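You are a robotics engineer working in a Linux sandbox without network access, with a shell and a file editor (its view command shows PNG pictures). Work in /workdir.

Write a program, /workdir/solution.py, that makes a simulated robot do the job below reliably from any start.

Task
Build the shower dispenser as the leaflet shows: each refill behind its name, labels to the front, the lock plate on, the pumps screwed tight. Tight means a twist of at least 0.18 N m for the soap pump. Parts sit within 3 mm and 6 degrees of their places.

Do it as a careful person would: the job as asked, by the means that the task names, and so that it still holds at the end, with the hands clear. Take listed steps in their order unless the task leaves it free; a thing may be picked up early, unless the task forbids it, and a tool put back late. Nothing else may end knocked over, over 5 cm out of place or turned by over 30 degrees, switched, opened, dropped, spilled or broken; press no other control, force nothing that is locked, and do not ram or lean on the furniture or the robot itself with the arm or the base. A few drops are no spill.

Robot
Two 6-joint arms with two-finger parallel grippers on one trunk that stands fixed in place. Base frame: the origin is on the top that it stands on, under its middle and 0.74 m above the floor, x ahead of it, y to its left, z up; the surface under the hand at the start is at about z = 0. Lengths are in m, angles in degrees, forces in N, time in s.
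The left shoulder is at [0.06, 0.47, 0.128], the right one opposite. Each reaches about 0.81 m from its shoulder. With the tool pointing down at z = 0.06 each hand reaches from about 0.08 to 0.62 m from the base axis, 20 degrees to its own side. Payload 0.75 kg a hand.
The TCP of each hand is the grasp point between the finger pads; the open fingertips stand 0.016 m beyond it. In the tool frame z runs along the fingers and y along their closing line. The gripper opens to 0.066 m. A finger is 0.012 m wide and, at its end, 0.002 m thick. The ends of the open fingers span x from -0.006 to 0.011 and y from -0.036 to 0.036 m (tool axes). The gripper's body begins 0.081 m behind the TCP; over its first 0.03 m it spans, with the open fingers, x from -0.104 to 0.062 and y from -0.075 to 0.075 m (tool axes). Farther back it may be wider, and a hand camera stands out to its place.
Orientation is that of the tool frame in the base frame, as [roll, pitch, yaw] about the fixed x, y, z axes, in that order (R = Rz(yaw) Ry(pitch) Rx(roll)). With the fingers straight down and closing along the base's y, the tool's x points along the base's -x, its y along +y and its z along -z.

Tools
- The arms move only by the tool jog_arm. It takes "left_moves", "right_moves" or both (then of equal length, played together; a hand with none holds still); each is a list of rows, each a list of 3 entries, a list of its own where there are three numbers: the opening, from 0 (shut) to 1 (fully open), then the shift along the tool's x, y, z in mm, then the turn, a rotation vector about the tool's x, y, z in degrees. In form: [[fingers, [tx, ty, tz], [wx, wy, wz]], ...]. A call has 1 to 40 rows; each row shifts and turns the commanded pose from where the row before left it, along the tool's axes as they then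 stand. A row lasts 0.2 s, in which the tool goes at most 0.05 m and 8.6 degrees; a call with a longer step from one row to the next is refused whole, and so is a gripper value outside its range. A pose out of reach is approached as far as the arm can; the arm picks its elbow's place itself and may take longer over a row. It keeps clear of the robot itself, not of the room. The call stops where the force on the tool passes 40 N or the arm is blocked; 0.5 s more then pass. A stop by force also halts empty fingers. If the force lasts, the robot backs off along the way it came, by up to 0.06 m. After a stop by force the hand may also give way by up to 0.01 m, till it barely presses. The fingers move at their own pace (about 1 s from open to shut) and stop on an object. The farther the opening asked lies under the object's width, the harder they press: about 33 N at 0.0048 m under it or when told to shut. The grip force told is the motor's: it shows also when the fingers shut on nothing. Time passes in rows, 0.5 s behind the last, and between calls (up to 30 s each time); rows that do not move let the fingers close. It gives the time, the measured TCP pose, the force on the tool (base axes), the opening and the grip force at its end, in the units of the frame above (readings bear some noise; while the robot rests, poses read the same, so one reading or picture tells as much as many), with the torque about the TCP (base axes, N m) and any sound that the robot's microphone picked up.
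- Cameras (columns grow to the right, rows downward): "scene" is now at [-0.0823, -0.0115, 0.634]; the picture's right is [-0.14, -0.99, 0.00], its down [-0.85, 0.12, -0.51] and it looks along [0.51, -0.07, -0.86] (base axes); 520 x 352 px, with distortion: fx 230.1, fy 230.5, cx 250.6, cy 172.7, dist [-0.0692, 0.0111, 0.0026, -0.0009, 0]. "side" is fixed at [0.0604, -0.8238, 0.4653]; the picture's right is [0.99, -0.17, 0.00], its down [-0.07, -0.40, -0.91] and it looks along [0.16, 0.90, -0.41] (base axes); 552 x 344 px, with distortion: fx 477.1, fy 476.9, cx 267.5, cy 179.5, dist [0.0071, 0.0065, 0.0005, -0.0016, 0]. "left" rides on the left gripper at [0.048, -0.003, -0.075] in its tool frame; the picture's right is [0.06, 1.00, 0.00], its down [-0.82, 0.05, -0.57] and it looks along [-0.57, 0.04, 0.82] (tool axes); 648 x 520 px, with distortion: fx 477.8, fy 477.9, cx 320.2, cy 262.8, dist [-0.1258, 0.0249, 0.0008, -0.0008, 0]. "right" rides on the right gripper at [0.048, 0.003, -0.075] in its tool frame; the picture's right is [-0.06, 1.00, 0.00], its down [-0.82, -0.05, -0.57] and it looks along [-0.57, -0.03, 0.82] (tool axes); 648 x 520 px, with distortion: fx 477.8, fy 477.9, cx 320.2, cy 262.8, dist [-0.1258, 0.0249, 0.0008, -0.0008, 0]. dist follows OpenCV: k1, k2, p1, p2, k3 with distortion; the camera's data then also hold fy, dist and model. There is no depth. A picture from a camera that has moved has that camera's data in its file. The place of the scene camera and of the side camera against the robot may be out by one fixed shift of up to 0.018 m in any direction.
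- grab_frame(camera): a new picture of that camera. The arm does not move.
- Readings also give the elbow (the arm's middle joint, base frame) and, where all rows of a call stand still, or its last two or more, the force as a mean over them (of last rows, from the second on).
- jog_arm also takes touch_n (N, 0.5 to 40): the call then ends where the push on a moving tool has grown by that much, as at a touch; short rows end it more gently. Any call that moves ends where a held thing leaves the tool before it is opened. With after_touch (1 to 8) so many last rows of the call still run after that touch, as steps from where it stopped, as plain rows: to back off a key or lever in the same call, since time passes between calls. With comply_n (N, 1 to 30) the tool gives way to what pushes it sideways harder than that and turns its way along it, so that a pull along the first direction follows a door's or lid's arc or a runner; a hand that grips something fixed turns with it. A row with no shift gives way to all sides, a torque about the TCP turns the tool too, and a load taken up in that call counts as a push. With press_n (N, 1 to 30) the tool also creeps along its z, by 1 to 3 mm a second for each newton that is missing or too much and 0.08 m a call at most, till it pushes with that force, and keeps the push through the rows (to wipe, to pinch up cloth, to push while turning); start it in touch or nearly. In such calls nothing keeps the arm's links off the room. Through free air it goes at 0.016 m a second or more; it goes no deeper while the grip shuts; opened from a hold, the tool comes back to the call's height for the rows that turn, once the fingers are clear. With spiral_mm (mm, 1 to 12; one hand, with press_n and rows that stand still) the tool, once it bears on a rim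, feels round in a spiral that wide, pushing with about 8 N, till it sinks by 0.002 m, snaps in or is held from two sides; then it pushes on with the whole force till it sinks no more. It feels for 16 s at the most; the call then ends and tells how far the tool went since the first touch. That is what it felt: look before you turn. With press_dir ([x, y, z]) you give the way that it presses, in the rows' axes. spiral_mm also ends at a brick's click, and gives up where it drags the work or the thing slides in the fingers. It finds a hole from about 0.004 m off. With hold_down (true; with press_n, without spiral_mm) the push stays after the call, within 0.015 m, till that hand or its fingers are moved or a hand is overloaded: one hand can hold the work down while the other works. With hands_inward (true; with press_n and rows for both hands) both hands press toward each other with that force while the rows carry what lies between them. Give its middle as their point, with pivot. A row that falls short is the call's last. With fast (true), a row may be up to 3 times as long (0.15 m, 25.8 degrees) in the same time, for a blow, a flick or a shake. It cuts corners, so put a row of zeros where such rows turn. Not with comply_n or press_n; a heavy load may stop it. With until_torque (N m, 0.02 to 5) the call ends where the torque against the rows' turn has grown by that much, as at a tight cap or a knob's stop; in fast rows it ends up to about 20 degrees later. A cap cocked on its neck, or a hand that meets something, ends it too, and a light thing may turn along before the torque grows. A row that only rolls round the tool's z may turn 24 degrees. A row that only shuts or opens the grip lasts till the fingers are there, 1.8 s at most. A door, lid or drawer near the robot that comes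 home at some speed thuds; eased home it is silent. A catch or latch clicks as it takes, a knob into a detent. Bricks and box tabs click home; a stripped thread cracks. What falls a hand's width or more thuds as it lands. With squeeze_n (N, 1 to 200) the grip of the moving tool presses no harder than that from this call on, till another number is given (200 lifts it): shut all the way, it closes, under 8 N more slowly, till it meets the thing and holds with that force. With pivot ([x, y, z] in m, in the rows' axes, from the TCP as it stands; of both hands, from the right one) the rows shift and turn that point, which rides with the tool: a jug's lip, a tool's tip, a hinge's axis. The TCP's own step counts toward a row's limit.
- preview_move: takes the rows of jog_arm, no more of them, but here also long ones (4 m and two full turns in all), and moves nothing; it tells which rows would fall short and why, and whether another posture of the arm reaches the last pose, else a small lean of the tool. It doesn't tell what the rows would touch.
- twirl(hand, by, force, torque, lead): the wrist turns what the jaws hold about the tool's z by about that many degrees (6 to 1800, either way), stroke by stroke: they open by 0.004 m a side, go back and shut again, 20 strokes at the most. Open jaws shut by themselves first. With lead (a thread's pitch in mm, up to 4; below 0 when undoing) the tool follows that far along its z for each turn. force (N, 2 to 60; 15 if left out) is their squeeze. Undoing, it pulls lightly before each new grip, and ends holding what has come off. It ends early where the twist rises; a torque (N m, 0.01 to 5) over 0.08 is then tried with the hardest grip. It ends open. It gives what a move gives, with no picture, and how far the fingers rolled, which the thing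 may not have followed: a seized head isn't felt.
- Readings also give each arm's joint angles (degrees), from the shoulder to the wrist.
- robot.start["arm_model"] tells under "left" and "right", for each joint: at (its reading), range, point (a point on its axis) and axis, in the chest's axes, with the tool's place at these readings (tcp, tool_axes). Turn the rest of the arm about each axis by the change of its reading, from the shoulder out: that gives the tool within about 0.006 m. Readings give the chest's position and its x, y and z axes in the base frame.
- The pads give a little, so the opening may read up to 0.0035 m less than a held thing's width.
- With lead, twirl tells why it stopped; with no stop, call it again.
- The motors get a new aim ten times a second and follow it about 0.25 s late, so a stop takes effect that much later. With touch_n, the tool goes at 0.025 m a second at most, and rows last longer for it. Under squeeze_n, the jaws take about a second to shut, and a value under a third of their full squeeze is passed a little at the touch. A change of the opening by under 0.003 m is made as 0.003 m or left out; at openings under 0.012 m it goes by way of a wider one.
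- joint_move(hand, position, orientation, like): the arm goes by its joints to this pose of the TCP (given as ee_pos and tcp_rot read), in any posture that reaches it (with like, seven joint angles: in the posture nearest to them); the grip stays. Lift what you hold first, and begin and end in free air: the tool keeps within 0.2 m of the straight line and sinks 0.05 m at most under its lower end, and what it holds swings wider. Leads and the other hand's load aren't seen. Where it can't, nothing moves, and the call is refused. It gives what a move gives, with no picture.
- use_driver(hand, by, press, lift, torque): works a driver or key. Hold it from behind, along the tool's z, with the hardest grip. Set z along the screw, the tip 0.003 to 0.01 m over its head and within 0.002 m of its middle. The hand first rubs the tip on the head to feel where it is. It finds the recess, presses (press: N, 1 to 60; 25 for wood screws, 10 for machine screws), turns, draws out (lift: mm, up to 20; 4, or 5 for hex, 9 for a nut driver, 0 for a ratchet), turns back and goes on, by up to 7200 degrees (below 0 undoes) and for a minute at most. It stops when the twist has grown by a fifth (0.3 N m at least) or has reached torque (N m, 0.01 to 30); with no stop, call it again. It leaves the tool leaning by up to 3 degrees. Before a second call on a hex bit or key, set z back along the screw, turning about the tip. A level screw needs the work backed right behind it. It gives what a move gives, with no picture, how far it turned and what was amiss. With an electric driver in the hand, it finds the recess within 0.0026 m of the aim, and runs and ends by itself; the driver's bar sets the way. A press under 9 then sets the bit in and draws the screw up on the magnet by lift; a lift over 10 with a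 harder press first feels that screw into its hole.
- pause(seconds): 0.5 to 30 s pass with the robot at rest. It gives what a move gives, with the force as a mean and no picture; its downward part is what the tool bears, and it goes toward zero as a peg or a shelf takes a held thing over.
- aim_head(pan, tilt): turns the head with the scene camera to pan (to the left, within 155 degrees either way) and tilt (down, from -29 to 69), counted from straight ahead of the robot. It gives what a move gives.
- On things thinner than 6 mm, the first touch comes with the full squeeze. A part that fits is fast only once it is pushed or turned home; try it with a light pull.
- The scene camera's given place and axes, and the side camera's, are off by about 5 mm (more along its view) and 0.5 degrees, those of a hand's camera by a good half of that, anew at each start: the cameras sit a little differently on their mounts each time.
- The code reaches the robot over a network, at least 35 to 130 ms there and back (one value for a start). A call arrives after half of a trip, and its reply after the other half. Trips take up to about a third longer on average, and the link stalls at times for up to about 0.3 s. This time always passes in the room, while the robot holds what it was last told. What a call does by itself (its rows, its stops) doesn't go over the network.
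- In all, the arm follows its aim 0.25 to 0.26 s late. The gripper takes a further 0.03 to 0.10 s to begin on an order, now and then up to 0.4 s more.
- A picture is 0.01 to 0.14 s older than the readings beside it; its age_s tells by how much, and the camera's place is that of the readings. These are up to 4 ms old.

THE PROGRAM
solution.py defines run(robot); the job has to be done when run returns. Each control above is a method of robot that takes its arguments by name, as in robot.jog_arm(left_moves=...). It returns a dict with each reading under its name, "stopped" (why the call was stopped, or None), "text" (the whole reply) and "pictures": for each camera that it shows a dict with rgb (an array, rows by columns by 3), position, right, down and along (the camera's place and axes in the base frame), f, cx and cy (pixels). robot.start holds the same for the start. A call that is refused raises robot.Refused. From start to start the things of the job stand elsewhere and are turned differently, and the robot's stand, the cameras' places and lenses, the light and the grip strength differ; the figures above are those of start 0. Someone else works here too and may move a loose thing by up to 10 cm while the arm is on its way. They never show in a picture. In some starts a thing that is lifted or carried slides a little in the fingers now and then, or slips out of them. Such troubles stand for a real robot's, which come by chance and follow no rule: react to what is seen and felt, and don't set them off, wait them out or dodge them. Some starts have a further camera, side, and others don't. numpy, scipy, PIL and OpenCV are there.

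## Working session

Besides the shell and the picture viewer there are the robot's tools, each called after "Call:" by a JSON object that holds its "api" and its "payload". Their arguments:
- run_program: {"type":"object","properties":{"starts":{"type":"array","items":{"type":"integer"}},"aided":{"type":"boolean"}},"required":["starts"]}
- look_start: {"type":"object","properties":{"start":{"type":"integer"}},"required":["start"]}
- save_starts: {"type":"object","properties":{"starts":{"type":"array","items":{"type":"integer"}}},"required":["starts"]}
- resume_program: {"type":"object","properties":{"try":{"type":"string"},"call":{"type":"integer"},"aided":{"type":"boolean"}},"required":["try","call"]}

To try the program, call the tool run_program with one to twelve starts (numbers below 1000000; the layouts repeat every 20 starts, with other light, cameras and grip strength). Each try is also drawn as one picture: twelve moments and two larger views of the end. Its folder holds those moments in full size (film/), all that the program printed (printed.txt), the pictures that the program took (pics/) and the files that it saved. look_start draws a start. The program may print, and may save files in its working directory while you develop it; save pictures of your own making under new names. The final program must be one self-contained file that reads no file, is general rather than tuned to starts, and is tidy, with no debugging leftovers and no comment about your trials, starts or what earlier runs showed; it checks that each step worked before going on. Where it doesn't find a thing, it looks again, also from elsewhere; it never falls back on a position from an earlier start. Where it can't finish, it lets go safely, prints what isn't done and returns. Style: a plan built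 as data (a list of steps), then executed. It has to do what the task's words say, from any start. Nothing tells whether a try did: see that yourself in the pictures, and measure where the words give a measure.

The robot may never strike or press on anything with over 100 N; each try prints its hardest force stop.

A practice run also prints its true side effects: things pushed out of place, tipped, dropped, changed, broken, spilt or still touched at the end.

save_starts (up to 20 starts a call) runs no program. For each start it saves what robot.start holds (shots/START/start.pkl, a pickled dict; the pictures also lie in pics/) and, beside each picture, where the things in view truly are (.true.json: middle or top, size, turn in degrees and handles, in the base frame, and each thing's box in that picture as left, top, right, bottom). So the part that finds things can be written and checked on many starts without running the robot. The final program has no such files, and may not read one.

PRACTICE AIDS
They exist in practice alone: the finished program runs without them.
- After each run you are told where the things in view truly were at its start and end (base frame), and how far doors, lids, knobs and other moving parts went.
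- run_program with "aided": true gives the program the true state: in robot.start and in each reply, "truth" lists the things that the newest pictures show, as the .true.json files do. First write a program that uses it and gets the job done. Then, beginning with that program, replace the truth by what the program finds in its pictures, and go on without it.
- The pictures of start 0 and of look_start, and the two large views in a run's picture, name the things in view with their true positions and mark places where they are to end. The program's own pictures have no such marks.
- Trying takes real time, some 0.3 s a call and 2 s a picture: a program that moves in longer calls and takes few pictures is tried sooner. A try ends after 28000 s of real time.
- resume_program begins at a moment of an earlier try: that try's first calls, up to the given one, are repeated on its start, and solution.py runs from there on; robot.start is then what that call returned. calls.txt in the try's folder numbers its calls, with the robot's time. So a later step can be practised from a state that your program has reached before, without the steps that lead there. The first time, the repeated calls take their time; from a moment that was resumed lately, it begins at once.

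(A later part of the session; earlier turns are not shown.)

```bash
cd /workdir; ls runs | tail -15; wc -l src/*; cat runs/033_start225/printed.txt | head -50; wc runs/033_start225/spy.txt
```

```text
032_start204
032_start205
032_start206
033_start207
033_start208
033_start209
033_start211
033_start213
033_start214
033_start215
033_start216
033_start218
033_start219
033_start223
033_start225
   168 src/a_base.py
   295 src/b_shapes.py
   272 src/c_vision.py
   212 src/d_world.py
   182 src/e_room.py
   262 src/f_plan.py
   172 src/g_arm.py
   305 src/h_eyes.py
   280 src/i_hands.py
   197 src/j_job.py
  2345 total
Not done: set a pump on the body wash; screw the body wash pump tight; see that the pumps have stayed tight END calls 1291 cpu 770 
  562  6335 36755 runs/033_start225/spy.txt
```

```bash
cd /workdir; cat src/j_job.py
```

```text
# ---------------------------------------------------------------- the plan

MOST_ACTIONS, MOST_TROUBLES, MOST_ROUNDS = 36, 8, 3


@dataclass
class Step:
    """A step is taken again and again until its check holds."""
    name: str
    action: object
    check: object
    arguments: tuple = ()


class Job:
    """The actions and checks of which the plan is made."""

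    def __init__(self, robot):
        self.room = Room()
        self.arms = [Arm(robot, self.room, side) for side in SHOULDER]
        self.arms[0].other, self.arms[1].other = reversed(self.arms)
        self.eyes = Eyes(robot, self.room, self.arms)
        self.hands = Hands(self.room, self.arms, self.eyes)
        self.reviewed = set()

    def see_fingers(self, arm):
        arm.open_wide()
        self.eyes.see_fingers(arm)
        if not self.fingers_seen(arm):
            self.eyes.inspect(arm, self.room.holder)

    def fingers_seen(self, arm):
        return arm in self.eyes.mounted

    def look_over(self, arm, thing, _count):
        self.eyes.inspect(arm, thing)

    def looked_over(self, arm, thing, count):
        return self.eyes.close_looks[arm].count(thing) >= count

    def read_names(self):
        signs = self.eyes.signs
        unread = [(turn, x) for turn, names in signs.items() for x in (0, -PITCH, PITCH)
                  if x not in names and len(set(names.values())) == len(names)]
        if not unread:
            signs.update((turn, {}) for turn in list(signs))
        if not any(self.eyes.inspect_field(self.room.holder, pose(x * MM * X) @ turned(Z * turn), SIGN)
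                   for turn, x in unread):
            raise Trouble("the names can't be read")

    def names_read(self):
        """A blank side reads alike all along; on the front, two names tell the third."""
        for turn, names in self.eyes.signs.items():
            if self.room.front is None and len(set(names.values())) == len(names) >= 2:
                rest_x = [x for x in POCKETS if x not in names]
                self.room.front = turn
                self.room.pocket_of = dict.fromkeys(REFILLS, sum(rest_x)) | {name: x for x, name in names.items()}
        return self.room.front is not None

    def read_label(self, bottle):
        faces = [face for face in range(4) if face not in self.room.ink[bottle]]
        if not faces:
            self.room.ink[bottle].clear()
        elif not any(self.eyes.inspect_field(bottle, turned(Z * face * np.pi / 2), LABEL) for face in faces):
            self.hands.bring([bottle], self.room.stops(bottle)[8:40])

    def label_read(self, bottle):
        return bottle.place is not None and self.room.label_turn(bottle) is not None

    def fit_refill(self, bottle):
        if not self.label_read(bottle):
            return self.read_label(bottle)
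        self.hands.bring([bottle], [self.room.own_pocket(bottle)])

    def refill_fitted(self, bottle):
        return self.label_read(bottle) and sits_in(bottle, self.room.own_pocket(bottle))

    def review_label(self, bottle):
        if not self.refill_fitted(bottle):
            return self.fit_refill(bottle)
        face = round((self.room.front - heading(bottle.local)) / (np.pi / 2)) % 4
        if np.median(self.room.ink[bottle].get(face, [0])) < INKED:
            self.eyes.inspect_field(bottle, turned(Z * face * np.pi / 2), LABEL)
        self.reviewed.add(bottle)

    def label_reviewed(self, bottle):
        return bottle in self.reviewed and self.refill_fitted(bottle)

    def fit_plate(self):
        self.hands.bring([self.room.plate], [self.room.plate_seat(turn) for turn in (0, np.pi)])

    def plate_fitted(self):
        return any(sits_in(self.room.plate, self.room.plate_seat(turn)) for turn in (0, np.pi))

    def set_pump(self, bottle):
        """Sets a pump on, if possible so that its spout will point to the front when it is tight."""
        room = self.room
        loose = [pump for pump in room.pumps if pump.parent not in room.bottles]
        self.hands.threads.pop(bottle, None)
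        self.hands.bring(loose, [room.neck(bottle, (THREAD_TURN + turn) * DEG, cost=5 * bool(turn))
                                 for turn in range(0, 360, 60)])

    def pump_set(self, bottle):
        return self.room.pump_on(bottle) is not None

    def screw_pump(self, bottle):
        (self.hands.screw if self.pump_set(bottle) else self.set_pump)(bottle)

    def pump_tight(self, bottle):
        return self.pump_set(bottle) and bottle in self.hands.threads and self.hands.threads[bottle].tight

    def review_pumps(self):
        """The work on one pump may jolt another loose."""
        for bottle in self.room.bottles:
            if not self.pump_tight(bottle):
                return self.screw_pump(bottle)
        self.hands.review(next(bottle for bottle in self.room.bottles if bottle not in self.hands.seen_tight))

    def pumps_reviewed(self):
        return all(self.pump_tight(bottle) and bottle in self.hands.seen_tight for bottle in self.room.bottles)

    def park(self):
        self.hands.put_aside()
        for arm in self.arms:
            arm.park()

    def parked(self):
        return all(arm.parked and not arm.load() for arm in self.arms)

    def survey_plan(self):
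        room, (left, right) = self.room, self.arms
        return [
            Step("see the right fingers", self.see_fingers, self.fingers_seen, (right,)),
            Step("see the left fingers", self.see_fingers, self.fingers_seen, (left,)),
            Step("look over the pumps", self.look_over, self.looked_over, (right, room.stand, 2)),
            Step("look over the holder", self.look_over, self.looked_over, (right, room.holder, 2)),
            Step("look over the holder", self.look_over, self.looked_over, (left, room.holder, 2)),
            Step("read the names", self.read_names, self.names_read),
            *(Step(f"find the {bottle.name} label", self.read_label, self.label_read, (bottle,))
              for bottle in room.bottles),
        ]

    def assembly_plan(self):
        """The leaflet's steps; of like parts, the one that has to be reached over the others goes first."""
        room = self.room
        bottles = sorted(room.bottles, key=lambda bottle: room.pocket(room.pocket_of[bottle.name], 0).pose()[1, 3])
        steps = [Step(f"put the {bottle.name} behind its name", self.fit_refill, self.refill_fitted, (bottle,))
                 for bottle in bottles]
        steps += [Step(f"see the {bottle.name} label in front", self.review_label, self.label_reviewed, (bottle,))
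                  for bottle in bottles]
        steps += [Step("put the lock plate on", self.fit_plate, self.plate_fitted)]
        for bottle in reversed(bottles):
            steps += [Step(f"set a pump on the {bottle.name}", self.set_pump, self.pump_set, (bottle,)),
                      Step(f"screw the {bottle.name} pump tight", self.screw_pump, self.pump_tight, (bottle,))]
        return steps + [Step("see that the pumps have stayed tight", self.review_pumps, self.pumps_reviewed)]

    def take(self, step):
        """Takes a step till it is done; False if it can't be."""
        troubles = 0
        for _ in range(MOST_ACTIONS):
            try:
                self.eyes.locate()
                if step.check(*step.arguments):
                    return True
                step.action(*step.arguments)
            except Trouble as trouble:
                print(f"{step.name}: {trouble}")
                with contextlib.suppress(Trouble):
                    self.hands.recover()
                troubles += 1
                if troubles == MOST_TROUBLES:
                    break
        return step.check(*step.arguments)


def sits_in(thing, place):
    distance, angle = apart(thing.pose(), place.pose())
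    return thing.parent is place.parent and distance < 4 * MM and angle < 5 * DEG


def run(robot):
    job = Job(robot)
    for _ in range(MOST_ROUNDS):
        plan = job.survey_plan()
        if all(map(job.take, plan)):
            plan = job.assembly_plan()
            all(map(job.take, plan))
        finish = Step("clear the hands", job.park, job.parked)
        job.take(finish)
        undone = [step.name for step in plan + [finish] if not step.check(*step.arguments)]
        if not undone:
            break
        job.eyes.begin_anew()
    for bottle, thread in job.hands.threads.items():
        print(f"The {bottle.name} pump is screwed on by {thread.end:.0f} degrees, with {thread.twist:.2f} N m."
              if thread.tight else f"The {bottle.name} pump is loose.")
    print("Not done: " + "; ".join(undone) if undone else "The dispenser is built.")
```

```bash
cd /workdir; sed -n 1,260p runs/033_start225/spy.txt | cut -c1-220
```

```text
#0 t=0 cpu=0 STEP see the right fingers
#8   see 
#8   detect leaflet 0.92 (None, array([498.73,  54.55, 126.5 ]), '', 29)
#8   detect holder 0.88 (None, array([240.45,   9.42,  65.07]), '', 0)
#8   detect pump stand 0.82 (None, array([ 143.12, -215.27,   34.45]), '', 2)
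#8   detect shampoo 0.83 (None, array([212.11, 258.67,  57.21]), '', 1)
#8   detect body wash 0.77 (None, array([ 10.5 , 176.61,  55.11]), '', 2)
#8   detect conditioner 0.82 (None, array([207.53, 341.56,  56.92]), '', 1)
#8   detect lock plate 0.81 (None, array([90.53, 22.29, 20.77]), '', 1)
#8   detect pump 0.84 ('pump stand', array([ 202.09, -213.72,   71.06]), '', 1)
#8   detect pump 0.81 ('pump stand', array([ 136.38, -221.65,   72.15]), '', 1)
#8   detect pump 0.80 ('pump stand', array([  72.75, -228.91,   74.09]), '', 0)
#9 t=13 cpu=34 STEP see the left fingers
#10 t=13 cpu=34 STEP look over the pumps
#12   see lock  0.81 *pump  0.95{-5.4 2.1 -0.0 1.0 t0/0} pump 0.93 pump 0.87 holde 0.91
#14   see pump 0.92 pump 0.85 *pump  0.92{-5.1 2.2 -0.0 1.0 t0/0} pump 0.79 holde 0.90 lock  0.74
#14 t=52 cpu=38 STEP look over the holder
#16   see *holde 0.87{-8.2 2.5 0.0 0.1 t0/0}
#18   see *holde 0.89{-8.1 2.6 0.0 0.1 t0/0}
#18 t=57 cpu=39 STEP look over the holder
#23   see pump 0.88 lock  0.95 pump  0.60 *holde 0.84{-0.7 1.8 0.0 -0.3 t0/0}
#25   see *holde 0.17{-37.4 -55.2 0.0 -0.4 t0/0} pump 0.87 lock  0.98 pump  0.29
look over the holder: the holder is not where it was
#31   detect holder 0.91 (None, array([275.22,  62.9 ,  70.88]), '', 0)
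#33   see *holde 0.84{0.1 1.6 0.1 -0.5 t0/0} pump  0.45 pump 0.82 lock  0.96
#33 t=89 cpu=46 STEP read the names
#39   see *holde 0.67{0.0 1.2 0.1 -0.7 t0/0} shamp 0.84 condi 0.82 body  0.75 lock  0.84
#39 t=103 cpu=47 STEP find the shampoo label
#41   see *shamp 0.81{0.1 2.4 -0.1 -0.1 t0/0} condi 0.70 holde 0.92 lock  0.84
#41 t=107 cpu=47 STEP find the body wash label
#43   see *body  0.85{-0.2 3.5 -0.0 -2.2 t0/0} lock  0.77
#50   see holde 0.79 *body  0.67{-0.5 1.7 0.0 -1.4 t0/0} pump 0.79 pump 0.73 lock  0.67 pump  0.52 pump 0.85 shamp 0.76
#50 t=131 cpu=48 STEP find the conditioner label
#54   see shamp 0.88 *condi 0.85{0.5 1.3 0.1 -0.1 t0/0}
#56   see *condi 0.77{0.6 1.5 0.0 0.0 t0/0} shamp 0.95 body  0.87
#58   see holde 0.86 *condi 0.87{1.1 1.6 0.1 -0.1 t0/0} body  0.84 shamp 0.91
 signs {0: {-80: 'shampoo', 0: 'conditioner', 80: 'body wash'}, 3.141592653589793: {-80: 'conditioner', 0: 'conditioner', 80: 'conditioner'}} ink {'shampoo': {0: [1.0]}, 'body wash': {0: [0.0], 1: [0.0], 2: [0.0], 3: [1.
#58 t=150 cpu=50 STEP put the shampoo behind its name
#58  pick shampoo left tilt 0
#63   see *shamp 0.86{0.7 1.4 0.0 -0.1 t0/0} holde 0.69 condi 0.92
#68   see *shamp 0.85{0.7 1.3 -0.0 -0.1 t0/0} holde 0.69 condi 0.94
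#73   see *shamp 0.88{0.6 0.6 0.3 -0.3 t0/0} condi 0.91
#73   picked 0.0475 in hand [-0.44 -0.09 -0.76 -0.    0.04  0.15]
#73  set_down shampoo on holder [251.41 -14.83  13.99]
#77   see *shamp 0.91{-0.5 1.2 0.3 -0.6 t0/0} *holde 0.78{-0.0 1.0 -0.1 -0.6 t0/0}
#78   vague 0.46
#82   see *shamp 0.90{-0.8 1.1 0.4 -0.9 t0/0} *holde 0.78{-0.0 1.0 -0.1 -0.6 t0/0}
#82   lower from [-1.1   0.48 39.4  -0.2  -0.31 -0.22]
#92   lowered [ 0.06  0.26  0.19 -0.03 -0.05 -0.09] [2.1, -0.6, 9.1]
#93   see *holde 0.63{-0.0 1.0 -0.1 -0.6 t0/0} *shamp 0.90{0.1 1.7 0.1 -0.7 t0/0}
#96   see holde 0.85 *shamp 0.90{0.2 0.9 0.2 -0.6 t0/0} condi 0.90
#96   set [-0.36  0.42  0.27 -0.07  0.14  0.04]
#96 t=203 cpu=56 STEP put the conditioner behind its name
#96  pick conditioner left tilt 10
#100   see *condi 0.82{1.2 1.8 0.1 -0.1 t0/0}
#103   see *condi 0.83{1.2 1.8 0.1 -0.1 t0/0}
#108   see *condi 0.83{1.4 1.8 1.1 -0.1 t0/0}
#108   picked 0.0475 in hand [ 1.72 -0.63  0.93 -0.36 -0.54 -0.08]
#108  set_down conditioner on holder [277.35  60.7   13.89]
#112   see lock  0.92 *condi 0.82{-0.3 0.9 0.4 -0.5 t0/0} *holde 0.48{0.2 0.9 -0.1 -0.6 t0/0}
#113   vague 0.54
#116   see lock  0.90 *condi 0.83{-0.1 0.3 0.9 -0.5 t0/0} *holde 0.52{0.1 1.1 -0.1 -0.6 t0/0}
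#116   lower from [-0.74  0.09 39.04 -0.36 -0.23  0.15]
#127   lowered [-0.49 -0.16  0.23  0.01  0.28  0.12] [0.0, 0.4, 13.3]
#128   see *condi 0.79{0.4 0.4 0.1 -0.4 t0/0} lock  0.87 *holde 0.74{0.1 1.1 -0.1 -0.6 t0/0}
#131   see lock  0.93 *condi 0.82{0.4 0.4 0.3 -0.4 t0/0} holde 0.94 shamp 0.94
#131   set [-0.2  -0.38  0.45 -0.03  0.06  0.1 ]
#131 t=253 cpu=63 STEP put the body wash behind its name
#131  pick body wash left tilt 0
#135   see lock  0.58 *body  0.73{-0.7 2.2 -0.0 -0.8 t0/0}
#138   see *body  0.68{-0.8 1.9 -0.0 -0.6 t0/0} lock  0.69
#142   see *body  0.77{-0.2 1.1 0.5 -0.2 t0/0} lock  0.64
#142   picked 0.0475 in hand [-0.67  0.29  0.32 -0.08  0.4   0.03]
#142  set_down body wash on holder [301.8  136.73  13.84]
#146   see *body  0.86{-0.7 1.3 0.9 -0.3 t1/0}
#146 SLID body wash [0.02 0.06 5.54] 0
#147   vague 2.05
#147   peek
#152   see body  0.45 *holde 0.82{-0.6 1.0 -0.1 -0.6 t0/0}
#158   see *body  0.84{-0.5 0.6 0.8 -0.7 t0/1}
#158 SLID body wash [0.01 0.05 6.46] 0
#158   lower from [-0.14  0.12 31.94  0.05 -0.51 -0.07]
#166   lowered [-0.45  0.58  0.07  0.38  0.49 -0.05] [0.9, 0.0, 15.0]
#167   see *body  0.87{-0.3 1.5 0.3 -0.5 t0/0} *holde 0.73{-0.7 0.7 -0.1 -0.6 t0/0}
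#170   see *body  0.89{-0.2 0.6 0.2 -0.7 t0/0} holde 0.88
#170   set [ 0.05  0.5   0.41 -0.05  0.04 -0.07]
#170 t=311 cpu=70 STEP see the shampoo label in front
#170 t=311 cpu=70 STEP see the conditioner label in front
#175   see holde 0.67 *condi 0.92{-0.3 0.2 0.2 -0.4 t0/0} body  0.78 lock  0.83 shamp 0.96
#175 t=323 cpu=70 STEP see the body wash label in front
#175 t=323 cpu=70 STEP put the lock plate on
#175  pick lock plate left tilt 30
#181   see *lock  0.81{-1.1 0.7 0.2 -0.5 t1/0}
#186   see *lock  0.74{-1.2 0.7 0.2 -0.5 t1/0}
#192   see *lock  0.80{-1.2 1.2 -0.4 -0.5 t2/1}
#192   picked 0.0413 in hand [ 0.71 -0.15 -0.79 -0.47 -0.62 -0.13]
#192  set_down lock plate on holder [276.47  60.95 113.53]
#196   see *lock  0.92{-0.1 1.1 0.2 0.2 t1/1} *holde 0.49{-0.5 0.9 -0.1 -0.5 t0/0}
#197   vague 1.06
#197   peek
#200   see *holde 0.80{-0.5 0.9 -0.1 -0.5 t0/0} lock  0.87 shamp 0.88
#202   see *lock  0.94{-0.7 1.8 -0.0 -0.3 t1/3}
#202   lower from [-0.23  0.07 31.55  0.12  0.47  0.19]
#211   lowered [ 0.7  -0.86  0.62 -0.19  0.37 -0.02] [0.4, 7.2, 12.3]
#212   see *lock  0.83{-0.1 0.7 0.3 -0.6 t2/3} condi 0.85
#215   see *lock  0.82{0.0 0.9 0.2 -0.4 t1/0} holde 0.97 body  0.82 condi 0.86
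#215   set [ 0.14 -0.4   0.62 -0.41 -0.46  0.12]
#215 t=374 cpu=75 STEP set a pump on the body wash
#215  pick pump right tilt 40
#222   see pump  0.91 *pump 0.85{-2.2 0.8 1.0 0.2 t1/2}
#227   see *pump 0.82{-2.2 0.8 1.0 0.2 t1/2} pump  0.91
#231   see pump  0.91 pump 0.91 *pump 0.88{-0.7 2.0 0.6 0.1 t2/2}
#231   picked 0.03 in hand [ 0.78  1.21  0.16  0.58 -0.82 -2.09]
#231  set_down pump on body wash [301.81 135.84  52.1 ]
#235   see condi 0.81 *pump 0.87{0.2 -0.0 2.1 -0.4 t0/0} lock  0.90
#236   vague 1.47
#238   see condi 0.81 lock  0.86 *pump 0.90{-0.6 0.3 1.7 -0.7 t0/1}
#238   lower from [-1.64  0.58 94.61 -0.02  0.18 -0.09]
#249   lowered [ 3.05 -0.44  1.78 -0.24 -1.2   0.05] [3.3, 9.4, 6.5]
#250   see *pump 0.76{-0.0 0.4 1.1 -0.3 t1/0} lock  0.86
#253   see *pump 0.85{0.2 -1.0 1.2 0.3 t0/0} lock  0.79 holde 0.90 condi 0.90 body  0.87
#253   set [ 0.66 -0.12  1.02 -0.21 -0.42 -0.08]
#253 t=432 cpu=83 STEP screw the body wash pump tight
#260   see *pump 0.77{0.1 -0.5 1.4 0.2 t0/0} lock  0.93
#267   see *pump 0.83{0.8 -0.6 1.8 -0.1 t1/0} lock  0.84 condi 0.86
#267   stroke ['left'] now 232 guess 232 z 37.6 tight False []
#272   see *pump 0.81{0.7 -0.6 1.7 -0.0 t0/0} lock  0.88 body  0.54
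#279   see *pump 0.82{0.7 -0.6 1.9 0.7 t1/0} lock  0.88 condi 0.83
#279   stroke ['left'] now 553 guess 554 z 34.6 tight False []
#283   see *pump 0.72{0.4 -0.3 1.7 0.6 t1/0} lock  0.81 condi 0.88
#292   see *pump 0.78{0.3 0.0 1.3 -0.3 t0/0} lock  0.88 holde 0.31 body  0.70
#292   stroke ['left'] now 701 guess 700 z 32.9 tight False []
#296   see *pump 0.79{-0.1 0.3 1.5 -0.3 t0/0} lock  0.84 body  0.83
#315   see *pump 0.80{-0.7 0.6 1.2 -0.2 t0/0} lock  0.84 condi 0.93
#315   stroke ['left'] now 727 guess 728 z 32.8 tight True [0.11, 0.12, 0.11, 0.13, 0.12, 0.14, 0.15, 0.06, 0.11, 0.14, 0.31, 0.45]
#315 t=560 cpu=91 STEP set a pump on the conditioner
#315  pick pump right tilt 20
#321   see pump  0.93 *pump 0.65{-2.1 2.0 1.1 -0.6 t2/2}
#325   see pump  0.90 *pump 0.71{-2.0 1.9 1.2 -0.5 t2/2} pump 0.82
#329   see pump 0.85 pump  0.92 *pump 0.86{-1.3 2.3 0.8 -0.1 t2/2}
#329   picked 0.029 in hand [-0.35  1.29  0.59  0.78  0.19 -0.12]
#329  set_down pump on conditioner [276.38  61.29  52.23]
#333   see pump 0.84 holde 0.96 *pump 0.82{-0.9 0.7 1.1 -0.6 t0/0} lock  0.90 body  0.69
#334   vague 1.44
#338   see pump 0.87 holde 0.96 *pump 0.81{-0.4 0.2 0.9 -0.8 t0/0} lock  0.89 body  0.68
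#338   lower from [-0.73  1.31 95.64  0.15 -0.14 -0.07]
#350   lowered [ 2.06 -1.23  1.05 -0.18 -0.98 -0.25] [2.4, 6.5, 8.5]
#351   see holde 0.29 *pump 0.81{-1.1 0.4 0.8 -0.7 t0/0} lock  0.88
#354   see *pump 0.75{-0.1 0.2 1.8 -0.2 t0/0} holde 0.99 lock  0.88 shamp 0.76
#354   set [-0.56 -0.19  1.46 -0.09 -0.08  0.46]
#354 t=617 cpu=100 STEP screw the conditioner pump tight
#360   see *pump 0.81{-0.1 0.1 1.8 -0.4 t0/0} lock  0.87
#368   see *pump 0.79{-0.7 -0.7 1.8 0.1 t1/0} lock  0.83 shamp 0.93 pump 0.91
#368   stroke ['left'] now 240 guess 239 z 37.5 tight False []
#373   see *pump 0.80{-0.8 -0.6 1.5 0.2 t1/0} pump 0.91 lock  0.74 condi 0.48
#381   see *pump 0.81{-0.0 -0.6 1.8 0.3 t1/0} lock  0.81 shamp 0.96
#381   stroke ['left'] now 560 guess 561 z 34.3 tight False []
#385   see *pump 0.76{0.0 -0.3 1.7 0.2 t0/0} pump 0.84 lock  0.92 shamp 0.98
#392   see *pump 0.80{-0.4 0.7 1.2 -0.7 t0/0} lock  0.84 pump 0.87 condi 0.86
#392   stroke ['left'] now 700 guess 700 z 32.6 tight False []
#396   see *pump 0.79{-0.8 0.5 1.5 -0.6 t0/0} lock  0.81 pump 0.94 condi 0.79
#415   see *pump 0.83{-0.3 0.9 1.4 -0.3 t1/0} lock  0.91 pump 0.90 shamp 0.93
#415   stroke ['left'] now 728 guess 728 z 32.8 tight True [0.06, 0.13, 0.12, 0.07, 0.16, 0.1, 0.12, 0.11, 0.17, 0.14, 0.31, 0.5]
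#415 t=740 cpu=109 STEP set a pump on the shampoo
#415  pick pump right tilt 0
#420   see *pump 0.78{-1.6 2.1 0.6 -0.7 t2/2} pump  0.90
#423   see *pump 0.81{-1.5 2.1 0.6 -0.7 t2/2} pump  0.91
#427   see pump  0.89 *pump 0.77{-0.8 1.8 0.5 -0.6 t3/3} holde 0.50
#427   picked 0.03 in hand [ 2.03  1.19  0.36  0.49 -1.48 -2.84]
#427  set_down pump on shampoo [250.   -14.93  52.24]
#431   see *pump 0.84{0.4 3.5 1.3 -0.4 t0/0} *shamp 0.80{0.5 4.3 -4.6 -0.8 t1/0} pump  0.59 lock  0.83
#432   vague 0.87
#438   see *pump 0.83{0.3 3.1 1.5 -0.3 t1/1} *shamp 0.76{0.0 2.7 -4.9 -1.0 t1/0} lock  0.83 pump  0.39 holde 0.27
#438   lower from [ 2.32 -0.54 97.29 -0.15  0.12  0.68]
#453   lowered [ 2.78 -2.03  6.17 -0.49 -2.27 -0.61] [8.2, 15.9, 11.6]
#454   see *pump 0.82{0.1 2.5 0.1 -0.7 t1/1} lock  0.89
#455   peek
#458   see pump 0.70 *holde 0.40{0.9 3.4 -0.0 -0.4 t0/0} pump 0.83 pump  0.80 lock  0.83
#465   see *pump 0.83{-0.8 2.9 0.8 -0.2 t1/1} *shamp 0.83{-0.2 3.7 -4.7 -0.6 t1/0} pump  0.46 lock  0.78
#465   lower from [ 1.44 -1.49 93.49  0.25  0.25 -0.55]
#483   lowered [ 3.   -3.06  5.41 -0.61 -2.22 -0.39] [1.9, 1.4, 9.2]
#484   see *pump 0.81{-0.7 3.5 0.2 -0.3 t1/0} lock  0.92
#485   peek
#488   see *holde 0.44{8.0 21.7 -0.0 -0.4 t0/0} pump 0.17 shamp 0.12 pump 0.30 pump  0.66 lock  0.20
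#491   see *pump 0.10{4.5 5.1 4.0 -0.8 t1/10} lock  0.39 *shamp 0.17{-0.8 25.2 -17.6 -0.8 t1/10} pump  0.59 holde 0.65 pump 0.25
set a pump on the shampoo: the pump is not where it was
#494   detect holder 0.70 (None, array([264.67,  35.7 ,  71.42]), '', 1)
#494  set_down pump on shampoo [247.57 -18.63  47.4 ]
#496   see pump  0.65 *pump 0.26{3.2 11.7 3.8 0.7 t3/17} pump 0.22 lock  0.18 *shamp 0.49{8.1 7.3 -15.5 5.7 t3/8}
set a pump on the shampoo: the pump is not where it was
#499   detect holder 0.74 (None, array([263.7 ,  35.67,  71.24]), '', 0)
#500   detect holder 0.74 (None, array([263.88,  35.77,  71.6 ]), '', 1)
#500 SHED pump
#501   lower from [-2.21  1.53 50.04  0.03  0.03  0.27]
#511   lowered [-0.26  0.08 -7.58 -0.4   0.23  0.11] [0.6, 1.0, 5.3]
#517   detect pump 0.83 (None, array([ 252.  , -389.71,   10.12]), '', 89)
#519   see pump  0.66
#519   detect pump+ 0.83 (None, array([ 239.3 , -389.19,   12.72]), '', 91)
#519  pick pump right tilt 60
#524   see *pump 0.84{-1.8 2.9 -0.0 66.5 t89/90}
#529   see *pump 0.87{-2.0 2.9 0.1 66.4 t89/90}
#533   see *pump 0.86{-1.4 3.0 0.6 64.3 t88/89}
#533   picked 0.0294 in hand [-0.07 -0.08 -0.13 -0.02  0.27 -0.09]
#533  set_down pump on pump stand [ 141.35 -217.54   11.94]
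#537   see *pump 0.82{-0.5 2.9 0.6 -0.6 t0/1} *pump  0.91{-1.6 2.5 -0.1 0.3 t0/0}
#538   vague 1.22
#540   see *pump 0.85{-0.5 2.3 0.7 -0.6 t0/1} *pump  0.94{-1.6 2.5 -0.1 0.3 t0/0}
#540   lower from [ 0.54  0.45 74.79  0.4  -0.03  0.09]
#552   lowered [-4.66  0.75  0.95  0.17  1.68 -0.51] [-0.9, 0.0, 15.9]
#553   see *pump 0.85{-0.4 2.9 1.1 0.0 t1/1} *pump  0.86{-1.6 2.5 -0.1 0.3 t0/0}
#556   see *pump 0.88{-0.1 1.6 0.5 -0.1 t3/3} pump  0.86
#556   set [-0.3   0.26  0.84  2.15  1.36 -0.32]
#556  pick pump right tilt 0
#560   see holde 0.95 *pump 0.76{-1.7 1.6 0.9 -0.1 t3/3} pump  0.97 shamp 0.49 lock  0.25
#563   see holde 0.91 *pump 0.81{-2.0 1.6 1.1 -0.1 t3/3} pump  0.97
#568   see holde 0.95 *pump 0.77{-2.3 3.1 1.0 -0.5 t3/3} shamp 0.34 lock  0.20 pump  0.98
#568   picked 0.03 in hand [-0.17 -0.72 -1.54 -0.4   0.2   0.29]
#568  set_down pump on shampoo [238.67 -40.87  49.46]
#572   see *pump 0.84{-1.7 2.2 0.4 -0.6 t3/3} pump  0.41 lock  0.24 *shamp 0.68{0.9 1.8 -4.1 2.9 t2/5} pump 0.23
#573   vague 2.00
#573   peek
#576   see pump 0.43 pump 0.78 *holde 0.44{-0.1 4.9 -0.1 3.1 t0/0} pump  0.49 lock  0.44
#581   see *pump 0.83{-0.7 3.0 1.7 -0.4 t2/2} pump  0.31 lock  0.38 *shamp 0.52{0.9 2.8 -3.7 2.0 t3/5}
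#581   lower from [ 0.62  3.47 96.59 -0.88  0.14  0.92]
#594   lowered [ 0.79 -1.47 16.56 -0.76 -2.03 -0.13] [3.0, 2.3, 9.3]
#595   see *pump 0.75{-1.1 2.6 0.7 -0.5 t7/7} lock  0.41 holde 0.58 *shamp 0.64{-0.5 2.4 -2.9 2.9 t4/5}
#595 SLID pump [-0.12 -0.07 -0.41] 7
#596   peek
#599   see pump 0.35 *holde 0.48{-1.8 2.8 -0.1 1.8 t0/0} pump 0.65 pump  0.56 lock  0.28 shamp 0.77
#602   see *pump 0.86{-1.5 4.0 -0.2 -0.4 t2/2} pump  0.61 lock  0.51 *shamp 0.58{0.5 3.6 0.7 3.7 t4/5} pump 0.27
#602   lower from [ 0.97  2.28 91.34 -2.07 -0.83 -0.76]
#616   lowered [ 4.17 -0.97 12.37 -0.75 -2.6  -0.35] [3.1, 6.8, 14.3]
#617   see *pump 0.67{-1.1 1.7 2.0 -0.8 t8/8} holde 0.58 pump 0.19 *shamp 0.74{-0.8 4.7 -0.5 2.6 t5/5}
#617 SLID pump [ 0.48  0.16 -0.44] 6
#618   peek
#621   see *holde 0.45{-3.8 4.3 -0.0 -0.9 t0/0} pump  0.77 pump 0.68 pump 0.32 shamp 0.85 lock  0.31
#625   see *pump 0.77{-2.3 3.0 0.6 -0.5 t6/6} *shamp 0.66{-2.2 3.8 0.5 2.4 t5/5} pump  0.66 pump 0.29 lock  0.29
#625   lower from [ 2.75 10.13 91.27 -0.07 -1.75  0.52]
#639   lowered [ 4.73 -1.02 13.12 -0.87 -2.22  0.33] [2.4, 4.2, 12.1]
#640   see *pump 0.79{-1.2 2.6 1.8 0.1 t9/9} pump 0.19
#640 SLID pump [ 0.11  0.12 -0.27] 5
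#641   peek
#644   see *holde 0.42{-2.8 2.9 -0.0 -1.3 t0/0} pump 0.38 pump  0.80 pump 0.49 shamp 0.65 lock  0.29
#650   see pump 0.25 *pump 0.85{-2.5 2.7 3.6 0.0 t5/4} lock  0.53 pump  0.55 *shamp 0.36{2.3 0.5 7.8 2.4 t5/0}
#650   lower from [ 5.1   9.01 96.94 -0.45 -0.2  -4.06]
#666   lowered [ 2.37 -1.49 13.32 -0.83 -2.13  0.17] [2.5, 1.6, 13.4]
#667   see *pump 0.86{-1.8 2.8 2.0 0.2 t9/9} pump 0.13
#667 SLID pump [-0.15  0.09  0.3 ] 6
#668   peek
#671   see *holde 0.46{-3.3 2.2 -0.0 0.7 t0/0} pump 0.28 pump  0.79 lock  0.29 pump 0.75
#674   see pump 0.26 holde 0.82 *pump 0.82{-1.6 1.9 3.4 0.0 t4/4} lock  0.33
#674   lower from [ 0.41  5.99 94.38 -1.27  0.13 -0.03]
#680   lowered [ 4.6   4.05 87.82 -0.59 -1.52 -0.22] [3.4, 4.1, 17.8]
#681   see pump 0.23 *pump 0.83{-1.7 2.3 2.7 0.5 t6/6} holde 0.50 lock  0.47 condi 0.50
#682   peek
#685   see *holde 0.48{-1.8 4.2 0.0 -0.2 t0/0} pump 0.19 pump  0.83 pump 0.82 lock  0.19 shamp 0.58 condi 0.26
#688   see pump 0.28 holde 0.87 *pump 0.79{-2.4 2.6 3.1 0.1 t5/4} lock  0.30 condi 0.41
#688   lower from [ 1.87  9.94 94.36 -0.41 -0.07  0.4 ]
#703   lowered [ 5.21 -0.79 13.32 -0.38 -2.55 -0.48] [3.8, 5.7, 13.6]
#704   see pump 0.15 *pump 0.73{-1.0 2.6 3.7 0.4 t9/10}
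```

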